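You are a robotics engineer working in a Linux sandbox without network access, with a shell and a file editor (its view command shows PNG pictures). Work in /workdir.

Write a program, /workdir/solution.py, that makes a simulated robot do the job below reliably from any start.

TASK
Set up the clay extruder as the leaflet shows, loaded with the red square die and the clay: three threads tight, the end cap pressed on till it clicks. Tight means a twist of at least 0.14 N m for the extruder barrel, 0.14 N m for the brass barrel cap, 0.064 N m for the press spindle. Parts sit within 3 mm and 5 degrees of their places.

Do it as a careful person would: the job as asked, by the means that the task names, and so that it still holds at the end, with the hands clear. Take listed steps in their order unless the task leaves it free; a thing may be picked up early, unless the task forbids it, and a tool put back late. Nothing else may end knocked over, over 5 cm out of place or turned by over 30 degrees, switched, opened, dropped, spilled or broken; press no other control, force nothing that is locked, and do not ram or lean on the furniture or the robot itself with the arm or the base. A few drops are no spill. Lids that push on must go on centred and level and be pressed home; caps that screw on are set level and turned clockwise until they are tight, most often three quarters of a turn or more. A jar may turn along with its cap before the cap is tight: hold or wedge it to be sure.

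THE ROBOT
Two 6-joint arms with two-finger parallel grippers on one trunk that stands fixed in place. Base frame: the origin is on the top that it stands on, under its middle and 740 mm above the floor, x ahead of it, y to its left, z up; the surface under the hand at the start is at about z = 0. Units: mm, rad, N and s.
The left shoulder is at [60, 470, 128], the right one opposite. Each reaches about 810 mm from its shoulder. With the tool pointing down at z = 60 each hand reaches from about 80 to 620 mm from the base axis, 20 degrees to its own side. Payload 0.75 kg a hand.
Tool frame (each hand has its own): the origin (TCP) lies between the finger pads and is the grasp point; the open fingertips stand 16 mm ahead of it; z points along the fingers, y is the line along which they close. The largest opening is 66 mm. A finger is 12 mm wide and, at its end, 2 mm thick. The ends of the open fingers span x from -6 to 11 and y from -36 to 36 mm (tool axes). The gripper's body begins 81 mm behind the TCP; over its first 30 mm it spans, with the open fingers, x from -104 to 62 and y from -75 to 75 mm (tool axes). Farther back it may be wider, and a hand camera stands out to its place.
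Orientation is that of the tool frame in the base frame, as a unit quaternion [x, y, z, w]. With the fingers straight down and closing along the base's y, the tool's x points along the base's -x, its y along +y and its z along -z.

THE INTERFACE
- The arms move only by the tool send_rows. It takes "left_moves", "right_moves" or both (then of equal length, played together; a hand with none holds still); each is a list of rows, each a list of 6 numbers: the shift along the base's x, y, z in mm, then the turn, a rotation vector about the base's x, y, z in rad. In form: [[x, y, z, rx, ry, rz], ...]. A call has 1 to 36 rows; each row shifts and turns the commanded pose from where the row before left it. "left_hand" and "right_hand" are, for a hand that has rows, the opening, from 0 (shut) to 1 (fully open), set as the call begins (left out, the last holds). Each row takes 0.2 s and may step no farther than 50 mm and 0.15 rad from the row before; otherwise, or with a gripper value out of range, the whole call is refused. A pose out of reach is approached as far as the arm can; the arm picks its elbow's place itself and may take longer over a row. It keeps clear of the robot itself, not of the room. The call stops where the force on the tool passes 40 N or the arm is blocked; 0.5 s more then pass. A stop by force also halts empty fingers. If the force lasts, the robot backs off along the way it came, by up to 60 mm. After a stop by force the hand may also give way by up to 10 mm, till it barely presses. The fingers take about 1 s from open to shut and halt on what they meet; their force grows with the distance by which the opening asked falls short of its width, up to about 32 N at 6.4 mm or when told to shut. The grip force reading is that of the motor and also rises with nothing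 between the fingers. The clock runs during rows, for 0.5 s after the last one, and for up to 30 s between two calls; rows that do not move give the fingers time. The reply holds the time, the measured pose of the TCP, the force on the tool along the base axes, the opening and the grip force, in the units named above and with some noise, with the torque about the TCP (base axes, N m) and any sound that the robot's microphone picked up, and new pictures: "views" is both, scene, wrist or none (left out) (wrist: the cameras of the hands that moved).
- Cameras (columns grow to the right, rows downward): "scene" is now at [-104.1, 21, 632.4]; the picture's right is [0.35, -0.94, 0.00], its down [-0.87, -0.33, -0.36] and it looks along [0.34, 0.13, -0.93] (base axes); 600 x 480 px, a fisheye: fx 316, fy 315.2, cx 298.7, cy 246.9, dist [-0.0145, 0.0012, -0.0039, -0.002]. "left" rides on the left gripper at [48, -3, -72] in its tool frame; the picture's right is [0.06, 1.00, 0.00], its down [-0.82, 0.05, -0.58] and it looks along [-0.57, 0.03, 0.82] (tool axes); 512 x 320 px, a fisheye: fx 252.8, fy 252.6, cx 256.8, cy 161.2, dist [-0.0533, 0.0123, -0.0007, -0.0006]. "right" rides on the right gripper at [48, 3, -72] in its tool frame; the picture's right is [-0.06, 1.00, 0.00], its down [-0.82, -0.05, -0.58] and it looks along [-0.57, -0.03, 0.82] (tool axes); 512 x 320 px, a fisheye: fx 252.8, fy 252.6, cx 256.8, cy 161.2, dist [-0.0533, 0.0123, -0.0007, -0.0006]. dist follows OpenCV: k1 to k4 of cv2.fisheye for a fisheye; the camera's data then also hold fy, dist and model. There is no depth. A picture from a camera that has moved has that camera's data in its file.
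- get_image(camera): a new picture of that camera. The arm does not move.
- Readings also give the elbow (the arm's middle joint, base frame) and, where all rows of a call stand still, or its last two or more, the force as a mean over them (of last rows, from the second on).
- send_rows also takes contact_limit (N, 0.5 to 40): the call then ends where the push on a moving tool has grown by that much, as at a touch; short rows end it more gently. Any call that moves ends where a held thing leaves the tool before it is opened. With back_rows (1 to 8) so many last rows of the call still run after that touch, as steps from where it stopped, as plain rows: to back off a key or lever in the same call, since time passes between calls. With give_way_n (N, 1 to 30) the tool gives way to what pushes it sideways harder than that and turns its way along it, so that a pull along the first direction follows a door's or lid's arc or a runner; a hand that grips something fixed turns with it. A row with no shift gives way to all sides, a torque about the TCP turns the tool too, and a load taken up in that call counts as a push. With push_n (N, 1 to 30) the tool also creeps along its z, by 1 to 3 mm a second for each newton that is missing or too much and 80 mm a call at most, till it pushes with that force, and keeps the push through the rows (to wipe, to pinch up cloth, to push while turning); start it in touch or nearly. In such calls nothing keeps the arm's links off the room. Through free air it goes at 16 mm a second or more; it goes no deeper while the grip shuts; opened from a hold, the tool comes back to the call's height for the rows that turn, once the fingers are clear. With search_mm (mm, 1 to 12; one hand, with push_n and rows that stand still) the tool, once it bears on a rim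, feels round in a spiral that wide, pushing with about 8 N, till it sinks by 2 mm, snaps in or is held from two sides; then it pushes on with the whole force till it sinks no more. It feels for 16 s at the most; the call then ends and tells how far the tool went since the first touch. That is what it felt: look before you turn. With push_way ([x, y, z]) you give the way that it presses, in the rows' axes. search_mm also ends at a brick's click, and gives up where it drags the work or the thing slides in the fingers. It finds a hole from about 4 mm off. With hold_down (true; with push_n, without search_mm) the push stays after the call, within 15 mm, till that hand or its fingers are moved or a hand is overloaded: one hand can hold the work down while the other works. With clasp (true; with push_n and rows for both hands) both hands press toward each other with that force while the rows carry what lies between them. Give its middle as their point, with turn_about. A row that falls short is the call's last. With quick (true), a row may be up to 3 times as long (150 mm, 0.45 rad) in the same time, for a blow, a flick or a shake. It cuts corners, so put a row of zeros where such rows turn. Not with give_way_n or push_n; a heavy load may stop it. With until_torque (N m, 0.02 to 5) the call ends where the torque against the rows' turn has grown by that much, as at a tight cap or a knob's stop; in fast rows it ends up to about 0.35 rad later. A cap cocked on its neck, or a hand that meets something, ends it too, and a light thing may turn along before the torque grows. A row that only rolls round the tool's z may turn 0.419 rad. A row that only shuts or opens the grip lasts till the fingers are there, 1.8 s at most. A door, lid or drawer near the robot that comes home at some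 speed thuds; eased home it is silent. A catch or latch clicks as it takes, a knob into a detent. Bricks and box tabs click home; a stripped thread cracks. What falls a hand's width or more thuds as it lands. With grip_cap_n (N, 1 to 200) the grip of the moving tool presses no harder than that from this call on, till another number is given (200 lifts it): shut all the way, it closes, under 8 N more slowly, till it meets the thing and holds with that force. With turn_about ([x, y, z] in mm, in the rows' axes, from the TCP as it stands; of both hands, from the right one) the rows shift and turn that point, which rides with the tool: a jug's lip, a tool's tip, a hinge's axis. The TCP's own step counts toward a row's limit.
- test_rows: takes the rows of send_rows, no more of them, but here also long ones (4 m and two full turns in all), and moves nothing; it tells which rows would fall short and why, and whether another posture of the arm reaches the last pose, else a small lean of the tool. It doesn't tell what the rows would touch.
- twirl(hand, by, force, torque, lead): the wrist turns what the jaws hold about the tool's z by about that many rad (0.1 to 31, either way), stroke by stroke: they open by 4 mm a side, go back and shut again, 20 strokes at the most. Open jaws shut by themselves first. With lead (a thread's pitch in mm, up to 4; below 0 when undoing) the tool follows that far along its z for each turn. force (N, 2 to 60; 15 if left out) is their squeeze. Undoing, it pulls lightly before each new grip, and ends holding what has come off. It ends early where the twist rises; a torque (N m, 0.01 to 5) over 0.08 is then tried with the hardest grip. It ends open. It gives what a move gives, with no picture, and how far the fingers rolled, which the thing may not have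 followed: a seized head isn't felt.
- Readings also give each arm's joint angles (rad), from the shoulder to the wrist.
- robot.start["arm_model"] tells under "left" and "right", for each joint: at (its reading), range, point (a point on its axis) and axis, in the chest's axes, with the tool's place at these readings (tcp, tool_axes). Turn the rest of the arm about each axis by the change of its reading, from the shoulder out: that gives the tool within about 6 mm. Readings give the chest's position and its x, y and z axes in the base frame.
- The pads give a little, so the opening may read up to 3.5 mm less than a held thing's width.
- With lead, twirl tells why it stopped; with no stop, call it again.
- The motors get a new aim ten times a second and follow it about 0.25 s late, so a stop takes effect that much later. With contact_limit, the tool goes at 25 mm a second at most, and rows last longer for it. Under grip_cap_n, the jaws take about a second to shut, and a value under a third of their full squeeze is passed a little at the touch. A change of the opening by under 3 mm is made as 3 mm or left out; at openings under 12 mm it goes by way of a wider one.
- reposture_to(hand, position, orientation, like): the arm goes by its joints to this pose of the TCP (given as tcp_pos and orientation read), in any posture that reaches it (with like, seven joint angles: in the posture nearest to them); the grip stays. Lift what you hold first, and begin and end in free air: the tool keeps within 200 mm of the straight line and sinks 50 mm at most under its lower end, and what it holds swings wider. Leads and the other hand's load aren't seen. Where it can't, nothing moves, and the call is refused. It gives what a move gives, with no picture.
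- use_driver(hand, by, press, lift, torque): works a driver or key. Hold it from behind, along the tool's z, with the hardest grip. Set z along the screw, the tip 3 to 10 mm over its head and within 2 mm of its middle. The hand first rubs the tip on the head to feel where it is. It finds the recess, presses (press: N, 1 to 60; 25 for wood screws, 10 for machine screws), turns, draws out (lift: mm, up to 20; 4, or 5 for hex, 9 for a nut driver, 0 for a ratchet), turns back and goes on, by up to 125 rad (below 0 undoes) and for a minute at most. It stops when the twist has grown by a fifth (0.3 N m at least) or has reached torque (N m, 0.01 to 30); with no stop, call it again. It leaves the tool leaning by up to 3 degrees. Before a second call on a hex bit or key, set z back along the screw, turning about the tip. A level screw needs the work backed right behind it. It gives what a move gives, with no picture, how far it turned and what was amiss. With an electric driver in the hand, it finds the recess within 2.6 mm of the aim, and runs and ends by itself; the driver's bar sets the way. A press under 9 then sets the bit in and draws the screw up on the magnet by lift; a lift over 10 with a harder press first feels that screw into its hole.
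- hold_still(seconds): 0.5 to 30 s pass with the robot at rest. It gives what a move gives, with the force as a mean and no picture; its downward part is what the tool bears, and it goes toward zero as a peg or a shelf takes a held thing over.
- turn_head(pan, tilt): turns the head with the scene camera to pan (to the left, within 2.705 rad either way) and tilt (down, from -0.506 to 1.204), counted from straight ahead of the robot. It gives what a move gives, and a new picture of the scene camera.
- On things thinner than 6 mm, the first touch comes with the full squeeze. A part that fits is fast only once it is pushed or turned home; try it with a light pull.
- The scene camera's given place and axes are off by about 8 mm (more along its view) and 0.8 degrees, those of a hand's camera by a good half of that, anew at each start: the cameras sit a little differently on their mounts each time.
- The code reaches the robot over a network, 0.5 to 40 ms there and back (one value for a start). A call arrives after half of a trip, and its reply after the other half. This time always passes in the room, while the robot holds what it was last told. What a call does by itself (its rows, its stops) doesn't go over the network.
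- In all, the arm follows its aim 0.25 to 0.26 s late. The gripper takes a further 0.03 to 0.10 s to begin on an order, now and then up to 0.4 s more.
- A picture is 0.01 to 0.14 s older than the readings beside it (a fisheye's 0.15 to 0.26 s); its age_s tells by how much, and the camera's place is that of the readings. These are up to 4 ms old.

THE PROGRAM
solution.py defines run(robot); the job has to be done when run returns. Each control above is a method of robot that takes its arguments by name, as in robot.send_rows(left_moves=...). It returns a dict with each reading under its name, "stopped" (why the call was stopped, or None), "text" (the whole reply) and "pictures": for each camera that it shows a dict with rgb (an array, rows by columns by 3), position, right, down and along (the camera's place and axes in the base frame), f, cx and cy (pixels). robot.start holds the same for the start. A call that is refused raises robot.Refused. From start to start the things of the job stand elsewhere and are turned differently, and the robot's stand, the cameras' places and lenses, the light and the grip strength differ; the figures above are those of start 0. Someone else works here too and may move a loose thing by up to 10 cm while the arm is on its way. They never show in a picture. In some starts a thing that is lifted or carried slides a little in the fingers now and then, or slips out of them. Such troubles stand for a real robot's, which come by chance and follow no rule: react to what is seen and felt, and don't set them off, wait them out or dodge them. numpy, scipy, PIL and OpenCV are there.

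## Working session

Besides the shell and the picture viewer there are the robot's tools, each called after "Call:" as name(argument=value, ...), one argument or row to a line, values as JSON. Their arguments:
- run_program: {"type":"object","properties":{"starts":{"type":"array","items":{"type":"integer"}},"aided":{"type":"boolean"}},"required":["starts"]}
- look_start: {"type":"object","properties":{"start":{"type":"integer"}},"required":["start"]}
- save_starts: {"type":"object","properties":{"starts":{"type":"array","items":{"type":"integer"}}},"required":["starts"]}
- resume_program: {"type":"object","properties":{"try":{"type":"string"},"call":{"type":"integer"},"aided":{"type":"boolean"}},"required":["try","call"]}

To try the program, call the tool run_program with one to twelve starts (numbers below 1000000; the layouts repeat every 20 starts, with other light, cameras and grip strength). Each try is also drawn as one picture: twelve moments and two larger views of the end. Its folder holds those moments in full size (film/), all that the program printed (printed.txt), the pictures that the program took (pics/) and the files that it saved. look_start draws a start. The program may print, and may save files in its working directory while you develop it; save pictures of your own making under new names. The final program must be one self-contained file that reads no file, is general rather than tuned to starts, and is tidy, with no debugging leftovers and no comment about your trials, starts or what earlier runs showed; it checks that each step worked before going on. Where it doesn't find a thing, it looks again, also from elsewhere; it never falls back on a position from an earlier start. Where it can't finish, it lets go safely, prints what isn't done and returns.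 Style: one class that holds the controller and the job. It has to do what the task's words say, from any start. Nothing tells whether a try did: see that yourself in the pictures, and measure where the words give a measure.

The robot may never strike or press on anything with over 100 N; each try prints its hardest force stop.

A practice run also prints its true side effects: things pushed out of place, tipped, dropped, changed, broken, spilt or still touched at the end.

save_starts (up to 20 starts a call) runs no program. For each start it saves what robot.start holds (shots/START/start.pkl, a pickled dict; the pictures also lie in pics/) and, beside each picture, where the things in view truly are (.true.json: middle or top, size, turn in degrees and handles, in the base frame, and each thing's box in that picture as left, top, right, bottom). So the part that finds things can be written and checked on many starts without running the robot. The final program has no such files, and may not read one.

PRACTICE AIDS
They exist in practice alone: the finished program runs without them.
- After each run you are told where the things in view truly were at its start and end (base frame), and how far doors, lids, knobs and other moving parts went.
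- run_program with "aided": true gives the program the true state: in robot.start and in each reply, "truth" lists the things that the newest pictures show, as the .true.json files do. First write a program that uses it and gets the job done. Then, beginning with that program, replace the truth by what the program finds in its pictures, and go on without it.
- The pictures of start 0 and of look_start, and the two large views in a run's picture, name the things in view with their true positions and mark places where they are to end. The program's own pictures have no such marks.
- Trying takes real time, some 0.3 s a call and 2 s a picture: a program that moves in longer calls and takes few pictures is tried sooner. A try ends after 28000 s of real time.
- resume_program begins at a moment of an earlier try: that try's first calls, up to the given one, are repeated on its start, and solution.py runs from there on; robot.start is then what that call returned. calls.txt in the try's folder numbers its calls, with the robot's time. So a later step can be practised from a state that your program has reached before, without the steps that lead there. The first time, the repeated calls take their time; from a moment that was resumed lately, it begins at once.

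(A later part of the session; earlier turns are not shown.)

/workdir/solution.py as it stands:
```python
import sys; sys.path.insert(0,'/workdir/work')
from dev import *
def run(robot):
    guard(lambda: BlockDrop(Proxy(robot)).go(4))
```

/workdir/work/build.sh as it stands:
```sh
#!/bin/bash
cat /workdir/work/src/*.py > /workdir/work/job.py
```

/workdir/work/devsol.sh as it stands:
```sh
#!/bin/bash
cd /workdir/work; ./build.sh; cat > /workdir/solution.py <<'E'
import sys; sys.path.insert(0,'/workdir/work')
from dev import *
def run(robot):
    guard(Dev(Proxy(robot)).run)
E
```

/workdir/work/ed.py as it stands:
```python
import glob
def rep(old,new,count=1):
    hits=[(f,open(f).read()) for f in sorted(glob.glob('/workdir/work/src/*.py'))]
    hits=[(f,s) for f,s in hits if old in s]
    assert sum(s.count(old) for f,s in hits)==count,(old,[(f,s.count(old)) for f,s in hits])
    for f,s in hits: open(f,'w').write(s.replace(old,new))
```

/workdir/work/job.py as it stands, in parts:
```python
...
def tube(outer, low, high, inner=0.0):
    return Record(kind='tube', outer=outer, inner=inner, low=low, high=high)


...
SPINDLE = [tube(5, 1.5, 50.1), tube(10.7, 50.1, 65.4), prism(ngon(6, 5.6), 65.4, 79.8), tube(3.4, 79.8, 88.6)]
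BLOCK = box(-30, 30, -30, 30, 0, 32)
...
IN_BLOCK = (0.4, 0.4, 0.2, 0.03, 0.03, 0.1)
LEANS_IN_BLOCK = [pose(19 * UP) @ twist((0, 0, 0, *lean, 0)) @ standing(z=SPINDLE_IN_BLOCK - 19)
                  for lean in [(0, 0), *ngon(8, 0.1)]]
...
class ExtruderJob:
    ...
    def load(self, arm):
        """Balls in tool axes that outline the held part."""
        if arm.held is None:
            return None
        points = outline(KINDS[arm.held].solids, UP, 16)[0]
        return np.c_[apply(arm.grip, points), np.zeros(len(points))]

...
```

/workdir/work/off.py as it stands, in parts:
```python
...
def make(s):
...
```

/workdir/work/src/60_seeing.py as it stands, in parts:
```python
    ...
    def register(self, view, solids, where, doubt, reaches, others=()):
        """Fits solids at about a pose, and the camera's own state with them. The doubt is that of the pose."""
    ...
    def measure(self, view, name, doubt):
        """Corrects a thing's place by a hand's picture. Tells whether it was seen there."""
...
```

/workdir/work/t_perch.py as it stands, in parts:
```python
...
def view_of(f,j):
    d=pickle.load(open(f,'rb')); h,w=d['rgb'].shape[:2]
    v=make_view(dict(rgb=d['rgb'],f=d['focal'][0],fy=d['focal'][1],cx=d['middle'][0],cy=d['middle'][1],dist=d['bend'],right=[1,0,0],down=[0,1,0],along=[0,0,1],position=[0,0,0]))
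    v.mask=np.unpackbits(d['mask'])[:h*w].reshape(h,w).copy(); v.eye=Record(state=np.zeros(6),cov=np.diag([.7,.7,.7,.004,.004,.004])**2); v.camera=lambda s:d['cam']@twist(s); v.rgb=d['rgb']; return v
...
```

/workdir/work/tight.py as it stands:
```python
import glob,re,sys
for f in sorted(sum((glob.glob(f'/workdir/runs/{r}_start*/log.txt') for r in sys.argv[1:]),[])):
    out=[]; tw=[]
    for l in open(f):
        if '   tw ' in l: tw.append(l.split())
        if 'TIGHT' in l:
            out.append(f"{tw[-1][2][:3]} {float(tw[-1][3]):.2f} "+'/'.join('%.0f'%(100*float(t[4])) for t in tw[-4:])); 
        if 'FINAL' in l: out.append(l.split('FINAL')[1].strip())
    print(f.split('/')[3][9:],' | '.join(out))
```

View /workdir/work/a.png

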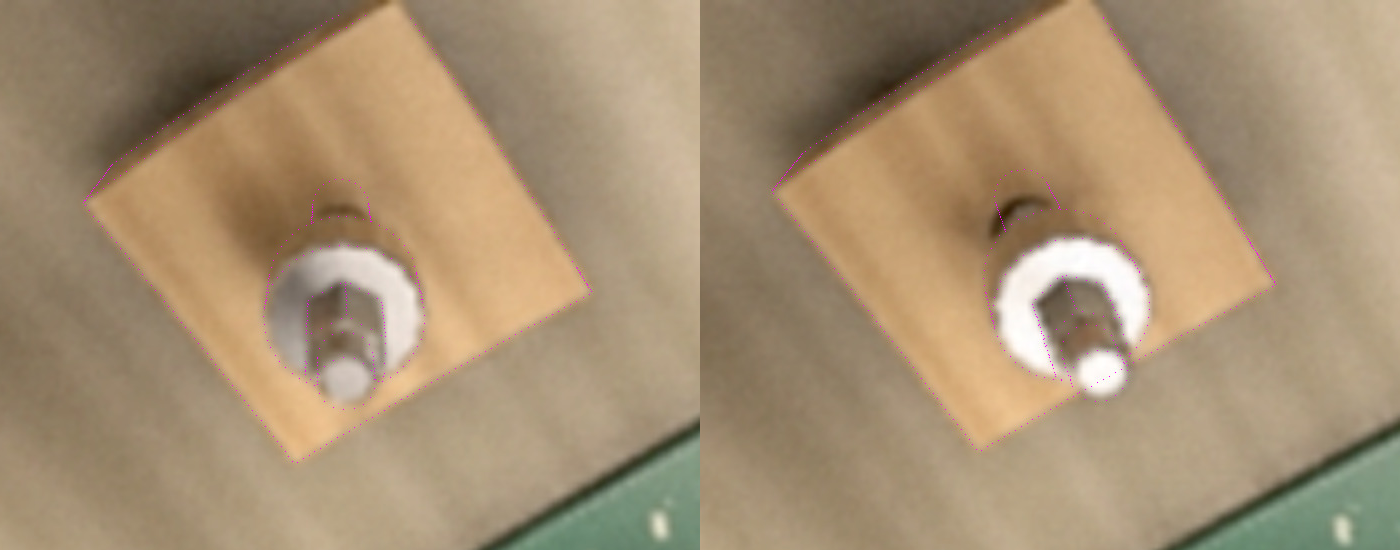

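```bash
cd /workdir/work && export OMP_NUM_THREADS=1 OPENBLAS_NUM_THREADS=1 && cat > t_blk.py <<'E'
from t_perch import *
VIS=[tube(5,26,50.1)]+SPINDLE[1:]
j=make(1)
def go(f,d,solids):
    v=view_of(f,j); B=d['cam']@d['frame']; v.eye.cov*=.1
    return [j.register(v,solids,B@l,IN_BLOCK,(4,3,2,2),[([BLOCK],B)]) for l in LEANS_IN_BLOCK]
for folder in sys.argv[1:]:
    log=open(f'/workdir/runs/{folder}/log.txt').read()
    leans={int(n) for n in re.findall(r'\[(\d+)\] LEANS',log)}
    full=[];emp=[]
    for f in sorted(glob.glob(f'/workdir/runs/{folder}/f*_[2345].pkl')):
        d=pickle.load(open(f,'rb'))
        if d['name']!='block' or d['found']<.5: continue
        n=int(f.split('/f')[-1][:4])
        if n in leans:
            r=go(f,d,VIS); full.append(round(float(r[0].found),2))
        else: emp.append(round(float(max(x.found for x in go(f,d,VIS))),2))
    print(folder,full,'empty',emp,flush=True)
E
python3 t_blk.py 046_start261 046_start269 2>&1 | tail
```

```text
046_start261 [0.65, 0.64, 0.79, 0.76, 0.56, 0.49, 0.68, 0.51, 0.7, 0.68, 0.59, 0.61, 0.73, 0.69] empty [0.31, 0.31, 0.4]
046_start269 [0.75, 0.66, 0.69, 0.78, 0.63, 0.69, 0.64, 0.75, 0.73, 0.67, 0.63, 0.68, 0.63, 0.65, 0.65, 0.65] empty [0.28, 0.27, 0.29, 0.31]
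```

```bash
cd /workdir/work && cat > e22.py <<'E'
from ed import rep
rep("""        self.places['spindle'] = max(results, key=lambda result: result.merit).pose
        return self.measure(view, 'spindle', IN_BLOCK)
""","""        best = max(results, key=lambda result: result.merit)
        self.places['spindle'] = best.pose
        return self.measure(view, 'spindle', IN_BLOCK) or best.found > 0.45
""")
rep("""            self.spindle_in_block = False
            self.forget(name)
            raise RuntimeError('the spindle is not in its block')
""","""            if name in self.upset:
                self.spindle_in_block = False
                self.forget(name)
            self.upset.add(name)
            raise RuntimeError('the spindle is not seen in its block')
""")
rep("""            self.spindle_in_block |= name == 'spindle' and sum(other == name for other, _ in self.refuted) % 4 == 0
""","""            if name == 'spindle' and sum(other == name for other, _ in self.refuted) % 4 == 0:
                self.suppose_in_block()
""")
rep("""    def forget(self, name):
""","""    def suppose_in_block(self):
        \"\"\"Notes the lost spindle as being back in its block, which is looked at before it is gripped.\"\"\"
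        self.spindle_in_block = True
        if 'block' in self.places:
            self.put('block', self.places['block'])

    def forget(self, name):
""")
rep("""            elif name == 'spindle':
                self.spindle_in_block = True
""","""            elif name == 'spindle':
                self.suppose_in_block()
""")
E
python3 e22.py && ./devsol.sh && python3 -c "import dev"; rm -f log.txt
```

```text
(no output)
```

Call:
run_program(
  starts=[260,262,264,265,267,268,270,272,273,274,275,277],
  aided=true,
)

```text
start 260: the program ran to its end; ended at 1089 s after 566 calls; force stops 0; side effects: none; picture: runs/047_start260/film.png
truly, at the start (base frame, mm): catch tray middle [354.0, 218.0, 9.0], turned -155.0 degrees; square die middle [489.0, 328.0, 9.0], turned -71.0 degrees; terracotta clay roll middle [33.0, 147.0, 25.0], turned 127.0 degrees; piston middle [124.0, 51.0, 16.0], turned -53.0 degrees; hand wheel middle [221.0, -119.0, 7.0], turned -129.0 degrees; extruder barrel middle [345.0, 398.0, 44.0], turned 6.0 degrees; brass barrel cap middle [275.0, 95.0, 18.0], turned 75.0 degrees; press spindle middle [322.0, -168.0, 51.0], turned -82.0 degrees; end cap middle [205.0, -241.0, 8.0], turned 87.0 degrees; spindle block middle [322.0, -168.0, 16.0], turned -82.0 degrees; round die middle [250.0, 180.0, 9.0], turned -90.0 degrees; triangle die middle [250.0, 320.0, 9.0], turned -90.0 degrees; leaflet middle [610.0, 28.0, 133.0], turned -93.0 degrees
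truly, at the end (base frame, mm): catch tray middle [320.0, -21.0, 17.0], turned -90.0 degrees; piston middle [349.0, -20.0, 144.0], turned -75.0 degrees; hand wheel middle [350.0, -20.0, 235.0], turned -108.0 degrees; extruder barrel middle [350.0, -20.0, 104.0], turned -12.0 degrees; brass barrel cap middle [350.0, -20.0, 157.0], turned 110.0 degrees; press spindle middle [350.0, -20.0, 207.0], turned -51.0 degrees; end cap middle [350.0, -20.0, 250.0], turned 97.0 degrees; triangle die middle [250.0, 320.0, 9.0], turned -90.0 degrees; spindle block middle [322.0, -168.0, 16.0], turned -82.0 degrees; round die middle [250.0, 180.0, 9.0], turned -90.0 degrees
The extruder is set up.

start 262: the program ran to its end; ended at 1099 s after 549 calls; force stops 0; side effects: none; picture: runs/047_start262/film.png
truly, at the start (base frame, mm): catch tray middle [206.0, -172.0, 9.0], turned -8.0 degrees; square die middle [271.0, 28.0, 9.0], turned 152.0 degrees; terracotta clay roll middle [454.0, 225.0, 25.0], turned 162.0 degrees; piston middle [68.0, -163.0, 16.0], turned -148.0 degrees; hand wheel middle [336.0, -472.0, 7.0], turned 95.0 degrees; extruder barrel middle [322.0, 112.0, 44.0], turned -39.0 degrees; brass barrel cap middle [343.0, -271.0, 18.0], turned 112.0 degrees; press spindle middle [308.0, -177.0, 51.0], turned -67.0 degrees; end cap middle [482.0, -386.0, 8.0], turned -137.0 degrees; spindle block middle [308.0, -177.0, 16.0], turned -67.0 degrees; triangle die middle [250.0, 270.0, 9.0], turned -90.0 degrees; celadon glaze jar middle [710.0, 430.0, 43.0], turned -110.0 degrees
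truly, at the end (base frame, mm): catch tray middle [320.0, -70.0, 17.0], turned -90.0 degrees; terracotta clay roll middle [350.0, -71.0, 103.0], turned 132.0 degrees; hand wheel middle [350.0, -70.0, 235.0], turned 169.0 degrees; extruder barrel middle [350.0, -70.0, 104.0], turned -3.0 degrees; brass barrel cap middle [350.0, -70.0, 157.0], turned -145.0 degrees; press spindle middle [350.0, -70.0, 207.0], turned -12.0 degrees; end cap middle [350.0, -70.0, 250.0], turned -96.0 degrees; triangle die middle [250.0, 270.0, 9.0], turned -90.0 degrees; spindle block middle [308.0, -178.0, 16.0], turned -67.0 degrees; round die middle [250.0, 130.0, 9.0], turned -90.0 degrees
The extruder is set up.

start 264: the program ran to its end; ended at 1225 s after 660 calls; force stops 0; side effects: none; picture: runs/047_start264/film.png
truly, at the start (base frame, mm): catch tray middle [285.0, 173.0, 9.0], turned 17.0 degrees; square die middle [377.0, 194.0, 9.0], turned -54.0 degrees; terracotta clay roll middle [459.0, 300.0, 25.0], turned 59.0 degrees; piston middle [407.0, 96.0, 16.0], turned 14.0 degrees; hand wheel middle [350.0, -329.0, 7.0], turned -8.0 degrees; extruder barrel middle [43.0, 106.0, 44.0], turned 166.0 degrees; brass barrel cap middle [134.0, -65.0, 18.0], turned 89.0 degrees; press spindle middle [250.0, -147.0, 51.0], turned -109.0 degrees; end cap middle [114.0, -291.0, 8.0], turned 61.0 degrees; spindle block middle [250.0, -147.0, 16.0], turned -109.0 degrees; round die middle [200.0, 180.0, 9.0], turned -90.0 degrees; leaflet middle [608.0, 5.0, 133.0], turned -88.0 degrees; triangle die middle [200.0, 320.0, 9.0], turned -90.0 degrees
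truly, at the end (base frame, mm): catch tray middle [270.0, -20.0, 17.0], turned 90.0 degrees; hand wheel middle [300.0, -20.0, 235.0], turned -4.0 degrees; extruder barrel middle [300.0, -20.0, 104.0], turned -134.0 degrees; brass barrel cap middle [300.0, -20.0, 157.0], turned 133.0 degrees; press spindle middle [300.0, -20.0, 207.0], turned -64.0 degrees; end cap middle [300.0, -20.0, 250.0], turned 1.0 degrees; triangle die middle [200.0, 320.0, 9.0], turned -90.0 degrees; spindle block middle [250.0, -147.0, 16.0], turned -109.0 degrees; round die middle [200.0, 180.0, 9.0], turned -90.0 degrees; celadon glaze jar middle [660.0, 480.0, 43.0], turned -110.0 degrees
The extruder is set up.

start 265: the program ran to its end; ended at 1227 s after 647 calls; force stops 0; side effects: none; picture: runs/047_start265/film.png
truly, at the start (base frame, mm): catch tray middle [397.0, 242.0, 9.0], turned -27.0 degrees; square die middle [171.0, -46.0, 9.0], turned 99.0 degrees; terracotta clay roll middle [341.0, 54.0, 25.0], turned 77.0 degrees; piston middle [233.0, -316.0, 16.0], turned 40.0 degrees; hand wheel middle [274.0, -409.0, 7.0], turned -162.0 degrees; extruder barrel middle [442.0, -84.0, 44.0], turned 119.0 degrees; brass barrel cap middle [156.0, -170.0, 18.0], turned -123.0 degrees; press spindle middle [337.0, -193.0, 51.0], turned -64.0 degrees; end cap middle [456.0, 47.0, 8.0], turned -168.0 degrees; round die middle [250.0, 130.0, 9.0], turned -90.0 degrees; spindle block middle [337.0, -193.0, 16.0], turned -64.0 degrees; triangle die middle [250.0, 270.0, 9.0], turned -90.0 degrees; leaflet middle [626.0, 39.0, 133.0], turned -99.0 degrees
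truly, at the end (base frame, mm): catch tray middle [321.0, -71.0, 17.0], turned 90.0 degrees; hand wheel middle [350.0, -70.0, 235.0], turned -132.0 degrees; extruder barrel middle [350.0, -70.0, 104.0], turned -165.0 degrees; brass barrel cap middle [350.0, -70.0, 157.0], turned -48.0 degrees; press spindle middle [350.0, -70.0, 207.0], turned -14.0 degrees; end cap middle [350.0, -70.0, 250.0], turned 142.0 degrees; triangle die middle [250.0, 270.0, 9.0], turned -90.0 degrees; spindle block middle [338.0, -193.0, 16.0], turned -64.0 degrees; round die middle [250.0, 130.0, 9.0], turned -90.0 degrees
The extruder is set up.

start 267: the program ran to its end; ended at 1299 s after 679 calls; force stops 0; side effects: none; picture: runs/047_start267/film.png
truly, at the start (base frame, mm): catch tray middle [174.0, 62.0, 9.0], turned -178.0 degrees; square die middle [403.0, 356.0, 9.0], turned 36.0 degrees; terracotta clay roll middle [397.0, 125.0, 25.0], turned -157.0 degrees; piston middle [186.0, -129.0, 16.0], turned -165.0 degrees; hand wheel middle [456.0, -395.0, 7.0], turned 28.0 degrees; extruder barrel middle [314.0, 100.0, 44.0], turned -104.0 degrees; brass barrel cap middle [59.0, -165.0, 18.0], turned -163.0 degrees; press spindle middle [396.0, -166.0, 51.0], turned -88.0 degrees; end cap middle [288.0, -199.0, 8.0], turned -21.0 degrees; spindle block middle [396.0, -166.0, 16.0], turned -88.0 degrees; triangle die middle [250.0, 320.0, 9.0], turned -90.0 degrees; leaflet middle [584.0, -104.0, 133.0], turned -86.0 degrees; celadon glaze jar middle [710.0, 480.0, 43.0], turned -110.0 degrees; round die middle [250.0, 180.0, 9.0], turned -90.0 degrees
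truly, at the end (base frame, mm): catch tray middle [320.0, -20.0, 17.0], turned -90.0 degrees; terracotta clay roll middle [350.0, -21.0, 103.0], turned -172.0 degrees; piston middle [350.0, -19.0, 144.0], turned -180.0 degrees; hand wheel middle [351.0, -20.0, 235.0], turned 75.0 degrees; extruder barrel middle [350.0, -20.0, 104.0], turned -73.0 degrees; brass barrel cap middle [350.0, -20.0, 157.0], turned -156.0 degrees; press spindle middle [350.0, -20.0, 207.0], turned -46.0 degrees; end cap middle [350.0, -20.0, 250.0], turned -43.0 degrees; triangle die middle [250.0, 320.0, 9.0], turned -90.0 degrees; round die middle [250.0, 180.0, 9.0], turned -90.0 degrees; spindle block middle [395.0, -166.0, 16.0], turned -88.0 degrees; leaflet middle [584.0, -104.0, 133.0], turned -86.0 degrees
The extruder is set up.

start 268: the program ran to its end; ended at 1041 s after 535 calls; force stops 0; side effects: none; picture: runs/047_start268/film.png
truly, at the start (base frame, mm): catch tray middle [271.0, 225.0, 9.0], turned -16.0 degrees; square die middle [112.0, 350.0, 9.0], turned -125.0 degrees; terracotta clay roll middle [34.0, 114.0, 25.0], turned -25.0 degrees; piston middle [107.0, 203.0, 16.0], turned -167.0 degrees; hand wheel middle [117.0, -265.0, 7.0], turned 73.0 degrees; extruder barrel middle [308.0, 449.0, 44.0], turned -176.0 degrees; brass barrel cap middle [347.0, -136.0, 18.0], turned 127.0 degrees; press spindle middle [231.0, -104.0, 51.0], turned -90.0 degrees; end cap middle [51.0, -104.0, 8.0], turned -13.0 degrees; spindle block middle [231.0, -104.0, 16.0], turned -90.0 degrees; leaflet middle [526.0, 94.0, 133.0], turned -86.0 degrees; round die middle [150.0, 280.0, 9.0], turned -90.0 degrees
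truly, at the end (base frame, mm): catch tray middle [220.0, 80.0, 17.0], turned 90.0 degrees; hand wheel middle [250.0, 80.0, 235.0], turned 163.0 degrees; extruder barrel middle [250.0, 80.0, 104.0], turned -165.0 degrees; brass barrel cap middle [250.0, 80.0, 157.0], turned -172.0 degrees; press spindle middle [250.0, 80.0, 207.0], turned -18.0 degrees; end cap middle [250.0, 80.0, 250.0], turned 12.0 degrees; triangle die middle [150.0, 420.0, 9.0], turned -90.0 degrees; round die middle [150.0, 280.0, 9.0], turned -90.0 degrees; spindle block middle [231.0, -103.0, 16.0], turned -90.0 degrees; celadon glaze jar middle [610.0, 580.0, 43.0], turned -110.0 degrees; leaflet middle [526.0, 94.0, 133.0], turned -86.0 degrees
The extruder is set up.

start 270: the program ran to its end; ended at 1344 s after 712 calls; force stops 0; side effects: none; picture: runs/047_start270/film.png
truly, at the start (base frame, mm): catch tray middle [433.0, -44.0, 9.0], turned 164.0 degrees; square die middle [160.0, 245.0, 9.0], turned -97.0 degrees; terracotta clay roll middle [437.0, 242.0, 25.0], turned 41.0 degrees; piston middle [452.0, 115.0, 16.0], turned 172.0 degrees; hand wheel middle [118.0, -123.0, 7.0], turned 128.0 degrees; extruder barrel middle [298.0, 159.0, 44.0], turned -73.0 degrees; brass barrel cap middle [415.0, -299.0, 18.0], turned 70.0 degrees; press spindle middle [290.0, -155.0, 51.0], turned -77.0 degrees; end cap middle [167.0, -21.0, 8.0], turned -100.0 degrees; spindle block middle [290.0, -155.0, 16.0], turned -77.0 degrees; round die middle [250.0, 230.0, 9.0], turned -90.0 degrees; leaflet middle [662.0, 25.0, 133.0], turned -89.0 degrees; triangle die middle [250.0, 370.0, 9.0], turned -90.0 degrees
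truly, at the end (base frame, mm): catch tray middle [320.0, 29.0, 17.0], turned 90.0 degrees; hand wheel middle [350.0, 30.0, 235.0], turned 156.0 degrees; extruder barrel middle [350.0, 30.0, 104.0], turned 1.0 degrees; brass barrel cap middle [350.0, 30.0, 157.0], turned 115.0 degrees; press spindle middle [350.0, 30.0, 207.0], turned -22.0 degrees; end cap middle [350.0, 30.0, 250.0], turned -66.0 degrees; triangle die middle [250.0, 370.0, 9.0], turned -90.0 degrees; round die middle [250.0, 230.0, 9.0], turned -90.0 degrees; spindle block middle [288.0, -154.0, 16.0], turned -77.0 degrees
The extruder is set up.

start 272: the program ran to its end; ended at 1130 s after 583 calls; force stops 0; side effects: none; picture: runs/047_start272/film.png
truly, at the start (base frame, mm): catch tray middle [199.0, 175.0, 9.0], turned -89.0 degrees; square die middle [-26.0, 134.0, 9.0], turned -45.0 degrees; terracotta clay roll middle [368.0, 217.0, 25.0], turned 88.0 degrees; piston middle [334.0, -210.0, 16.0], turned 96.0 degrees; hand wheel middle [382.0, -100.0, 7.0], turned -177.0 degrees; extruder barrel middle [73.0, 98.0, 44.0], turned 97.0 degrees; brass barrel cap middle [40.0, -250.0, 18.0], turned 80.0 degrees; press spindle middle [185.0, -84.0, 51.0], turned -102.0 degrees; end cap middle [191.0, -329.0, 8.0], turned -41.0 degrees; leaflet middle [503.0, 179.0, 133.0], turned -88.0 degrees; spindle block middle [185.0, -84.0, 16.0], turned -102.0 degrees; round die middle [150.0, 280.0, 9.0], turned -90.0 degrees; triangle die middle [150.0, 420.0, 9.0], turned -90.0 degrees
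truly, at the end (base frame, mm): catch tray middle [220.0, 79.0, 17.0], turned -90.0 degrees; hand wheel middle [250.0, 81.0, 235.0], turned 160.0 degrees; extruder barrel middle [250.0, 80.0, 104.0], turned -157.0 degrees; brass barrel cap middle [250.0, 80.0, 157.0], turned -4.0 degrees; press spindle middle [250.0, 80.0, 207.0], turned -21.0 degrees; end cap middle [250.0, 80.0, 250.0], turned -100.0 degrees; triangle die middle [150.0, 420.0, 9.0], turned -90.0 degrees; round die middle [150.0, 280.0, 9.0], turned -90.0 degrees; leaflet middle [503.0, 179.0, 133.0], turned -88.0 degrees; spindle block middle [185.0, -83.0, 16.0], turned -102.0 degrees; celadon glaze jar middle [610.0, 580.0, 43.0], turned -110.0 degrees
The extruder is set up.

start 273: the program ran to its end; ended at 1165 s after 601 calls; force stops 0; side effects: none; picture: runs/047_start273/film.png
truly, at the start (base frame, mm): catch tray middle [201.0, 178.0, 9.0], turned -71.0 degrees; square die middle [338.0, 277.0, 9.0], turned -174.0 degrees; terracotta clay roll middle [404.0, 461.0, 25.0], turned -6.0 degrees; piston middle [110.0, 263.0, 16.0], turned -22.0 degrees; hand wheel middle [238.0, -273.0, 7.0], turned 18.0 degrees; extruder barrel middle [301.0, 371.0, 44.0], turned 155.0 degrees; brass barrel cap middle [107.0, -174.0, 18.0], turned 24.0 degrees; press spindle middle [345.0, -30.0, 51.0], turned -114.0 degrees; end cap middle [285.0, -104.0, 8.0], turned -154.0 degrees; spindle block middle [345.0, -30.0, 16.0], turned -114.0 degrees; round die middle [200.0, 280.0, 9.0], turned -90.0 degrees; leaflet middle [566.0, 76.0, 133.0], turned -87.0 degrees; triangle die middle [200.0, 420.0, 9.0], turned -90.0 degrees
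truly, at the end (base frame, mm): catch tray middle [270.0, 79.0, 17.0], turned 90.0 degrees; hand wheel middle [300.0, 80.0, 235.0], turned 170.0 degrees; extruder barrel middle [300.0, 80.0, 104.0], turned -137.0 degrees; brass barrel cap middle [300.0, 80.0, 157.0], turned 119.0 degrees; press spindle middle [300.0, 80.0, 207.0], turned -71.0 degrees; end cap middle [300.0, 80.0, 250.0], turned -149.0 degrees; triangle die middle [200.0, 420.0, 9.0], turned -90.0 degrees; round die middle [200.0, 280.0, 9.0], turned -90.0 degrees; spindle block middle [344.0, -29.0, 16.0], turned -114.0 degrees; leaflet middle [566.0, 76.0, 133.0], turned -87.0 degrees
The extruder is set up.

start 274: the program ran to its end; ended at 1156 s after 605 calls; force stops 0; side effects: none; picture: runs/047_start274/film.png
truly, at the start (base frame, mm): catch tray middle [427.0, 250.0, 9.0], turned -118.0 degrees; square die middle [309.0, 288.0, 9.0], turned 111.0 degrees; terracotta clay roll middle [88.0, 303.0, 25.0], turned -44.0 degrees; piston middle [132.0, 144.0, 16.0], turned -58.0 degrees; hand wheel middle [278.0, -322.0, 7.0], turned -15.0 degrees; extruder barrel middle [467.0, 75.0, 44.0], turned -144.0 degrees; brass barrel cap middle [433.0, -257.0, 18.0], turned 149.0 degrees; press spindle middle [400.0, -46.0, 51.0], turned -97.0 degrees; end cap middle [315.0, -8.0, 8.0], turned 141.0 degrees; spindle block middle [400.0, -46.0, 16.0], turned -97.0 degrees; round die middle [250.0, 280.0, 9.0], turned -90.0 degrees; leaflet middle [630.0, 66.0, 133.0], turned -93.0 degrees; triangle die middle [250.0, 420.0, 9.0], turned -90.0 degrees
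truly, at the end (base frame, mm): catch tray middle [320.0, 79.0, 17.0], turned -90.0 degrees; hand wheel middle [350.0, 80.0, 235.0], turned 70.0 degrees; extruder barrel middle [350.0, 80.0, 104.0], turned -80.0 degrees; brass barrel cap middle [350.0, 80.0, 157.0], turned -35.0 degrees; press spindle middle [350.0, 80.0, 207.0], turned -50.0 degrees; end cap middle [350.0, 80.0, 250.0], turned 77.0 degrees; triangle die middle [250.0, 420.0, 9.0], turned -90.0 degrees; round die middle [250.0, 280.0, 9.0], turned -90.0 degrees; spindle block middle [400.0, -46.0, 16.0], turned -97.0 degrees
The extruder is set up.

start 275: the program ran to its end; ended at 1055 s after 541 calls; force stops 0; side effects: none; picture: runs/047_start275/film.png
truly, at the start (base frame, mm): catch tray middle [378.0, 391.0, 9.0], turned 99.0 degrees; square die middle [232.0, -94.0, 9.0], turned 53.0 degrees; terracotta clay roll middle [268.0, 257.0, 25.0], turned -159.0 degrees; piston middle [382.0, 109.0, 16.0], turned 4.0 degrees; hand wheel middle [253.0, -252.0, 7.0], turned -5.0 degrees; extruder barrel middle [-24.0, 122.0, 44.0], turned -60.0 degrees; brass barrel cap middle [278.0, 150.0, 18.0], turned -42.0 degrees; press spindle middle [372.0, -97.0, 51.0], turned -87.0 degrees; end cap middle [146.0, -39.0, 8.0], turned 58.0 degrees; spindle block middle [372.0, -97.0, 16.0], turned -87.0 degrees; leaflet middle [560.0, 61.0, 133.0], turned -91.0 degrees; round die middle [200.0, 230.0, 9.0], turned -90.0 degrees; triangle die middle [200.0, 370.0, 9.0], turned -90.0 degrees
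truly, at the end (base frame, mm): catch tray middle [270.0, 29.0, 17.0], turned 90.0 degrees; hand wheel middle [300.0, 30.0, 235.0], turned -33.0 degrees; extruder barrel middle [300.0, 30.0, 104.0], turned 6.0 degrees; brass barrel cap middle [300.0, 30.0, 157.0], turned 4.0 degrees; press spindle middle [300.0, 30.0, 207.0], turned -35.0 degrees; end cap middle [300.0, 30.0, 250.0], turned 69.0 degrees; triangle die middle [200.0, 370.0, 9.0], turned -90.0 degrees; round die middle [200.0, 230.0, 9.0], turned -90.0 degrees; spindle block middle [372.0, -98.0, 16.0], turned -87.0 degrees; celadon glaze jar middle [660.0, 530.0, 43.0], turned -110.0 degrees; leaflet middle [560.0, 61.0, 133.0], turned -91.0 degrees
The extruder is set up.

start 277: the program ran to its end; ended at 1208 s after 629 calls; force stops 0; side effects: none; picture: runs/047_start277/film.png
truly, at the start (base frame, mm): catch tray middle [328.0, 171.0, 9.0], turned 88.0 degrees; square die middle [126.0, 319.0, 9.0], turned 9.0 degrees; terracotta clay roll middle [189.0, 236.0, 25.0], turned -87.0 degrees; piston middle [437.0, 39.0, 16.0], turned 4.0 degrees; hand wheel middle [405.0, -325.0, 7.0], turned 58.0 degrees; extruder barrel middle [448.0, 362.0, 44.0], turned 23.0 degrees; brass barrel cap middle [163.0, -255.0, 18.0], turned 155.0 degrees; press spindle middle [256.0, -25.0, 51.0], turned -92.0 degrees; end cap middle [422.0, -246.0, 8.0], turned -175.0 degrees; spindle block middle [256.0, -25.0, 16.0], turned -92.0 degrees; round die middle [250.0, 280.0, 9.0], turned -90.0 degrees; leaflet middle [600.0, 90.0, 133.0], turned -88.0 degrees; triangle die middle [250.0, 420.0, 9.0], turned -90.0 degrees
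truly, at the end (base frame, mm): catch tray middle [320.0, 79.0, 17.0], turned 90.0 degrees; hand wheel middle [350.0, 79.0, 235.0], turned 155.0 degrees; extruder barrel middle [350.0, 80.0, 104.0], turned 63.0 degrees; brass barrel cap middle [350.0, 80.0, 157.0], turned -105.0 degrees; press spindle middle [350.0, 80.0, 207.0], turned -25.0 degrees; end cap middle [350.0, 80.0, 250.0], turned -92.0 degrees; triangle die middle [250.0, 420.0, 9.0], turned -90.0 degrees; round die middle [250.0, 280.0, 9.0], turned -90.0 degrees; spindle block middle [255.0, -25.0, 16.0], turned -92.0 degrees
The extruder is set up.
```

```bash
cd /workdir/work; N=8 ./sb 047 | tr '\n' ' ' | sed 's/==/\n==/g' | cut -c1-600; echo; grep -h -E "HEX end|FINAL" ../runs/047_start*/log.txt | cut -c1-60 | tr '\n' '|'; echo; python3 tight.py 047 | tail -15
```

```text
== 260 
== 262 
== 264 
== 265 [230] the clay is not where it was < adv pick take examine [427] the spindle does not go in < adv deliver install 
== 267 [117] the die does not go in < adv deliver install [465] the spindle does not go in < adv deliver install 
== 268 
== 270 [465] the spindle does not go in < adv deliver install (+1 repeats) 
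== 272 
== 273 [113] the barrel is not where it was < adv pick take examine [390] the spindle does not go in < adv deliver install [569] the end cap does not go in < adv deliver install 
== 274 [403] the spindle does not go in < adv deliver install 
== 275 
== 277 

[561] HEX end cap 3.0 -108.0 -51.0 believed [72, 42]|[566] FINAL die 69 yaw -90 tilt 0 age 566|[544] HEX end cap 1.0 169.0 -12.0 believed [-146, 139]|[549] FINAL die 69 yaw -180 tilt 0 age 549|[655] HEX end cap 0.0 -4.0 -64.0 believed [-3, 86]|[660] FINAL die 69 yaw -90 tilt 0 age 660|[642] HEX end cap 2.0 -132.0 -14.0 believed [-41, -162]|[647] FINAL die 69 yaw 90 tilt 0 age 238|[674] HEX end cap 1.0 75.0 -46.0 believed [76, 46]|[679] FINAL die 69 yaw -1 tilt 0 age 679|[530] HEX end cap 1.0 163.0 -18.0 believed [-61, 73]|[535] FINAL die 69 yaw -90 tilt 0 age 535|[707] HEX end cap -2.0 156.0 -22.0 believed [-26, -114]|[712] FINAL die 69 yaw -90 tilt 0 age 503|[578] HEX end cap 1.0 160.0 -21.0 believed [25, -170]|[583] FINAL die 69 yaw -90 tilt 0 age 583|[596] HEX end cap 1.0 170.0 -71.0 believed [171, 141]|[601] FINAL die 69 yaw 180 tilt 0 age 601|[600] HEX end cap 0.0 70.0 -50.0 believed [115, 100]|[605] FINAL die 69 yaw 91 tilt 0 age 605|[536] HEX end cap 2.0 -33.0 -35.0 believed [-32, -62]|[541] FINAL die 69 yaw 88 tilt 0 age 541|[624] HEX end cap 0.0 155.0 -25.0 believed [-160, 125]|[629] FINAL die 69 yaw 0 tilt 0 age 629|
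260 bar 2.99 24/31/30/70 | cap 3.02 27/25/28/48 | spi 4.00 13/16/25/41 | die 69 yaw -90 tilt 0 age 566
262 bar 3.05 22/26/27/30 | cap 3.08 0/26/27/43 | spi 4.11 13/23/25/19 | die 69 yaw -180 tilt 0 age 549
264 bar 3.08 20/25/27/29 | cap 3.51 22/26/26/48 | spi 4.06 11/14/14/29 | die 69 yaw -90 tilt 0 age 660
265 bar 3.07 23/28/27/50 | cap 3.00 21/26/28/26 | spi 4.04 14/14/15/29 | die 69 yaw 90 tilt 0 age 238
267 bar 3.02 20/26/32/49 | cap 3.08 25/24/30/42 | spi 4.02 17/14/17/34 | die 69 yaw -1 tilt 0 age 679
268 bar 3.00 24/23/25/54 | cap 3.07 19/28/28/58 | spi 4.01 11/15/13/37 | die 69 yaw -90 tilt 0 age 535
270 bar 3.04 21/30/29/72 | cap 3.07 8/27/28/30 | spi 4.02 15/16/25/39 | die 69 yaw -90 tilt 0 age 503
272 bar 3.05 23/23/26/39 | cap 3.09 26/28/29/47 | spi 4.02 13/14/16/32 | die 69 yaw -90 tilt 0 age 583
273 bar 3.02 25/30/31/81 | cap 3.05 24/22/26/43 | spi 4.04 9/15/15/28 | die 69 yaw 180 tilt 0 age 601
274 bar 3.02 26/25/33/35 | cap 3.05 22/25/26/36 | spi 4.06 12/11/17/28 | die 69 yaw 91 tilt 0 age 605
275 bar 3.04 23/25/33/77 | cap 3.04 23/26/27/49 | spi 4.05 10/10/14/27 | die 69 yaw 88 tilt 0 age 541
277 bar 3.03 21/25/25/41 | cap 3.05 24/28/30/48 | spi 4.01 8/16/9/35 | die 69 yaw 0 tilt 0 age 629
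```

```bash
cd /workdir/work && for s in 265 267 270 273 274 260 262; do echo == $s; grep -E "LOWER spindle|GRIP spindle|SLID spindle|TOOK spindle" ../runs/047_start$s/log.txt | sed -E 's/ F\[[^]]*\] T\[[^]]*\]//; s/ +/ /g' | cut -c1-130 | grep -B2 -E "LOWER"; done 2>/dev/null | grep -v '^--' | head -70
```

```text
== 265
[423] GRIP spindle est-true [ 7.5 -7.7 0.6] lean 0.3 true 1 at [ 0.4 -1.3 181.3]
[427] GRIP spindle est-true [ 7.6 -7.6 -0.4] lean 1.8 true 2 at [ 1.5 2.5 175.4]
[427] LOWER spindle False 4 [ 1.5 2.5 175.4] lean 2 open 20.6 grip 25.0 ([350.0, -68.0, 220.0], 5.0, 2, [175.0, 265.0])
[437] GRIP spindle est-true [ 7.2 -7.3 -0.2] lean 0.3 true 1 at [ 0.8 -1.2 179.5]
[441] GRIP spindle est-true [ 7.7 -7.4 -0.4] lean 0.9 true 0 at [ 0.6 0.6 174.3]
[441] LOWER spindle True 4 [ 0.6 0.6 174.3] lean 1 open 20.6 grip 24.7 ([350.0, -70.0, 219.0], -13.0, 0, [174.0, 263.0])
== 267
[465] SLID spindle [-1.5 -2.2 0.1] [-2.1 1.6 0.2] ([350.0, -20.0, 219.0], -46.0, 0, [174.0, 263.0])
[465] GRIP spindle est-true [4.5 6.7 0.9] lean 2.6 true 0 at [ 0.4 -2.8 175.7]
[465] LOWER spindle False 4 [ 0.4 -2.8 175.7] lean 3 open 20.3 grip 33.3 ([350.0, -20.0, 219.0], -46.0, 0, [174.0, 263.0])
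[480] GRIP spindle est-true [5. 7.9 0.5] lean 0.3 true 1 at [ 1.2 0.2 179.2]
[489] GRIP spindle est-true [4.6 7.2 0.2] lean 0.7 true 0 at [ 0.5 -0.1 174.9]
[489] LOWER spindle True 9 [ 0.5 -0.1 174.9] lean 1 open 20.3 grip 32.8 ([350.0, -20.0, 219.0], -46.0, 0, [174.0, 263.0])
== 270
[460] GRIP spindle est-true [-4.3 5.7 -0.4] lean 0.1 true 1 at [ -0.5 0.4 180.3]
[465] GRIP spindle est-true [-4.6 5. -0.7] lean 0.6 true 1 at [ -0.5 -2.7 175. ]
[465] LOWER spindle False 5 [ -0.5 -2.7 175. ] lean 1 open 20.9 grip 31.2 ([348.0, 28.0, 220.0], -20.0, 1, [175.0, 265.0])
[476] GRIP spindle est-true [-4.5 5.1 -0.6] lean 0.6 true 1 at [ -0.6 0.2 182.1]
[483] GRIP spindle est-true [-4.4 5.5 -0.7] lean 1.0 true 2 at [ 1. -3.4 175. ]
[483] LOWER spindle False 7 [ 1. -3.4 175. ] lean 1 open 20.9 grip 31.0 ([349.0, 27.0, 220.0], -20.0, 2, [175.0, 265.0])
[491] GRIP spindle est-true [-7.1 4.4 0.7] lean 0.6 true 0 at [ -61.2 -186.2 40.4]
[492] GRIP spindle est-true [-7.2 4.4 1.5] lean 0.6 true 0 at [ -61.3 -186.3 40.2]
[497] LOWER spindle True 5 [ -62.8 -186.5 6. ] lean 0 open 20.6 grip 31.0 ([289.0, -155.0, 51.0], -69.0, 0, [6.0, 95.0])
[532] GRIP spindle est-true [-5.3 5.8 -0.3] lean 0.4 true 1 at [ 0.5 1.2 183.4]
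[537] GRIP spindle est-true [-5.2 6. 0.1] lean 0.4 true 0 at [ 0.5 0.4 174.8]
[537] LOWER spindle True 4 [ 0.5 0.4 174.8] lean 0 open 20.9 grip 30.4 ([350.0, 30.0, 219.0], -21.0, 0, [174.0, 263.0])
== 273
[384] GRIP spindle est-true [0.1 4.9 0.2] lean 0.2 true 1 at [ -0.4 -0.5 181.9]
[390] GRIP spindle est-true [-0.2 5.5 0.3] lean 0.8 true 1 at [ 2.4 -0.4 176. ]
[390] LOWER spindle False 6 [ 2.4 -0.4 176. ] lean 1 open 20.5 grip 32.8 ([303.0, 80.0, 220.0], -71.0, 1, [175.0, 264.0])
[400] GRIP spindle est-true [-0.2 5.5 0.3] lean 0.2 true 0 at [ 0.3 1.3 183. ]
[403] GRIP spindle est-true [-0.3 5.2 0.2] lean 0.2 true 0 at [ -0.6 0.1 174.9]
[403] LOWER spindle True 3 [ -0.6 0.1 174.9] lean 0 open 20.5 grip 32.6 ([300.0, 80.0, 219.0], -70.0, 0, [174.0, 263.0])
== 274
[398] GRIP spindle est-true [-7.5 -4.6 0.3] lean 0.5 true 1 at [ -1. 0.5 181. ]
[403] GRIP spindle est-true [-6.7 -4.7 -0.4] lean 1.8 true 2 at [ -0.2 -3.3 175.3]
[403] LOWER spindle False 5 [ -0.2 -3.3 175.3] lean 2 open 20.5 grip 23.4 ([350.0, 78.0, 220.0], -51.0, 2, [175.0, 265.0])
[413] GRIP spindle est-true [-7.1 -4.8 0.7] lean 0.6 true 0 at [ -1.4 0.4 181.4]
[417] GRIP spindle est-true [-7. -4.6 -0.1] lean 0.2 true 0 at [ 0. 0.2 174.6]
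[417] LOWER spindle True 3 [ 0. 0.2 174.6] lean 0 open 20.5 grip 23.0 ([350.0, 80.0, 219.0], -50.0, 0, [174.0, 263.0])
== 260
[402] GRIP spindle est-true [-0.8 -7.7 0.1] lean 0.7 true 1 at [ -0.6 -0.6 181.8]
[405] GRIP spindle est-true [-0.7 -7.6 0.3] lean 0.5 true 0 at [ 0.6 0.4 175. ]
[405] LOWER spindle True 3 [ 0.6 0.4 175. ] lean 1 open 20.5 grip 24.6 ([350.0, -20.0, 219.0], -51.0, 0, [174.0, 263.0])
== 262
[386] GRIP spindle est-true [ 8.4 -5.6 0.8] lean 1.2 true 1 at [ 0.2 0.2 179.5]
[389] GRIP spindle est-true [ 7.6 -6.2 -0.3] lean 0.8 true 0 at [ 0.9 -1.5 174.4]
[389] LOWER spindle True 3 [ 0.9 -1.5 174.4] lean 1 open 21.0 grip 23.2 ([350.0, -70.0, 219.0], -12.0, 0, [174.0, 263.0])
```

```bash
cd /workdir/work && cat dropsol.sh; for d in ../runs/0{36,37,38,39,41,43,44,47}_start*; do [ -f $d/log.txt ] && grep -H -E "STOP.*left the tool" $d/log.txt | sed -E 's/..\/runs\///; s/\/log.txt//' | cut -c1-150; done 2>/dev/null | head -30; ls -d ../runs/0{36,37,38,39,41,43,44,47}_start* 2>/dev/null | wc -l; grep -l slipped ../runs/0{40,45}_start*/printed.txt; du -sh ../runs; df -h /workdir | tail -1
```

```text
#!/bin/bash
cd /workdir/work; ./build.sh; cat > /workdir/solution.py <<F
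import sys; sys.path.insert(0,'/workdir/work')
from dev import *
SAVE[0]=DUMP[0]=${2:-True}
def run(robot):
    guard(lambda: DropJob(Proxy(robot)).go($1))
F
036_start127:[123] STOP send_rows stopped in row 6 (left hand): the held thing left the tool; the commanded pose is now the measured one
036_start131:[484] STOP send_rows stopped in row 10 (right hand): the held thing left the tool; the commanded pose is now the measured one
036_start131:[512] STOP send_rows stopped in row 6 (right hand): the held thing left the tool; the commanded pose is now the measured one
036_start133:[464] STOP send_rows stopped in row 8 (right hand): the held thing left the tool; the commanded pose is now the measured one
036_start137:[499] STOP send_rows stopped in row 14 (right hand): the held thing left the tool; the commanded pose is now the measured one
037_start143:[637] STOP send_rows stopped in row 6 (right hand): the held thing left the tool; the commanded pose is now the measured one
037_start143:[664] STOP send_rows stopped in row 7 (right hand): the held thing left the tool; the commanded pose is now the measured one
037_start144:[60] STOP send_rows stopped in row 8 (left hand): the held thing left the tool; the commanded pose is now the measured one
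037_start145:[328] STOP send_rows stopped in row 5 (right hand): the held thing left the tool; the commanded pose is now the measured one
039_start161:[82] STOP send_rows stopped in row 5 (left hand): the held thing left the tool; the commanded pose is now the measured one
039_start162:[644] STOP send_rows stopped in row 7 (right hand): the held thing left the tool; the commanded pose is now the measured one
039_start162:[708] STOP send_rows stopped in row 5 (right hand): the held thing left the tool; the commanded pose is now the measured one
039_start163:[57] STOP send_rows stopped in row 7 (left hand): the held thing left the tool; the commanded pose is now the measured one
039_start165:[634] STOP send_rows stopped in row 8 (right hand): the held thing left the tool; the commanded pose is now the measured one
043_start243:[56] STOP send_rows stopped in row 15 (left hand): the held thing left the tool; the commanded pose is now the measured one
043_start243:[87] STOP send_rows stopped in row 1 (left hand): the held thing left the tool; the commanded pose is now the measured one
043_start243:[149] STOP send_rows stopped in row 6 (left hand): the held thing left the tool; the commanded pose is now the measured one
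044_start259:[168] STOP send_rows stopped in row 11 (left hand): the held thing left the tool; the commanded pose is now the measured one
64
../runs/045_start300/printed.txt
../runs/045_start303/printed.txt
../runs/045_start306/printed.txt
20G	../runs
/dev/vda        252G   22G   60G  27% /
```

```bash
cd /workdir/work && ./dropsol.sh ORDER && cat ../solution.py; cp -r src src_old11
```

```text
import sys; sys.path.insert(0,'/workdir/work')
from dev import *
SAVE[0]=DUMP[0]=True
def run(robot):
    guard(lambda: DropJob(Proxy(robot)).go(ORDER))
```

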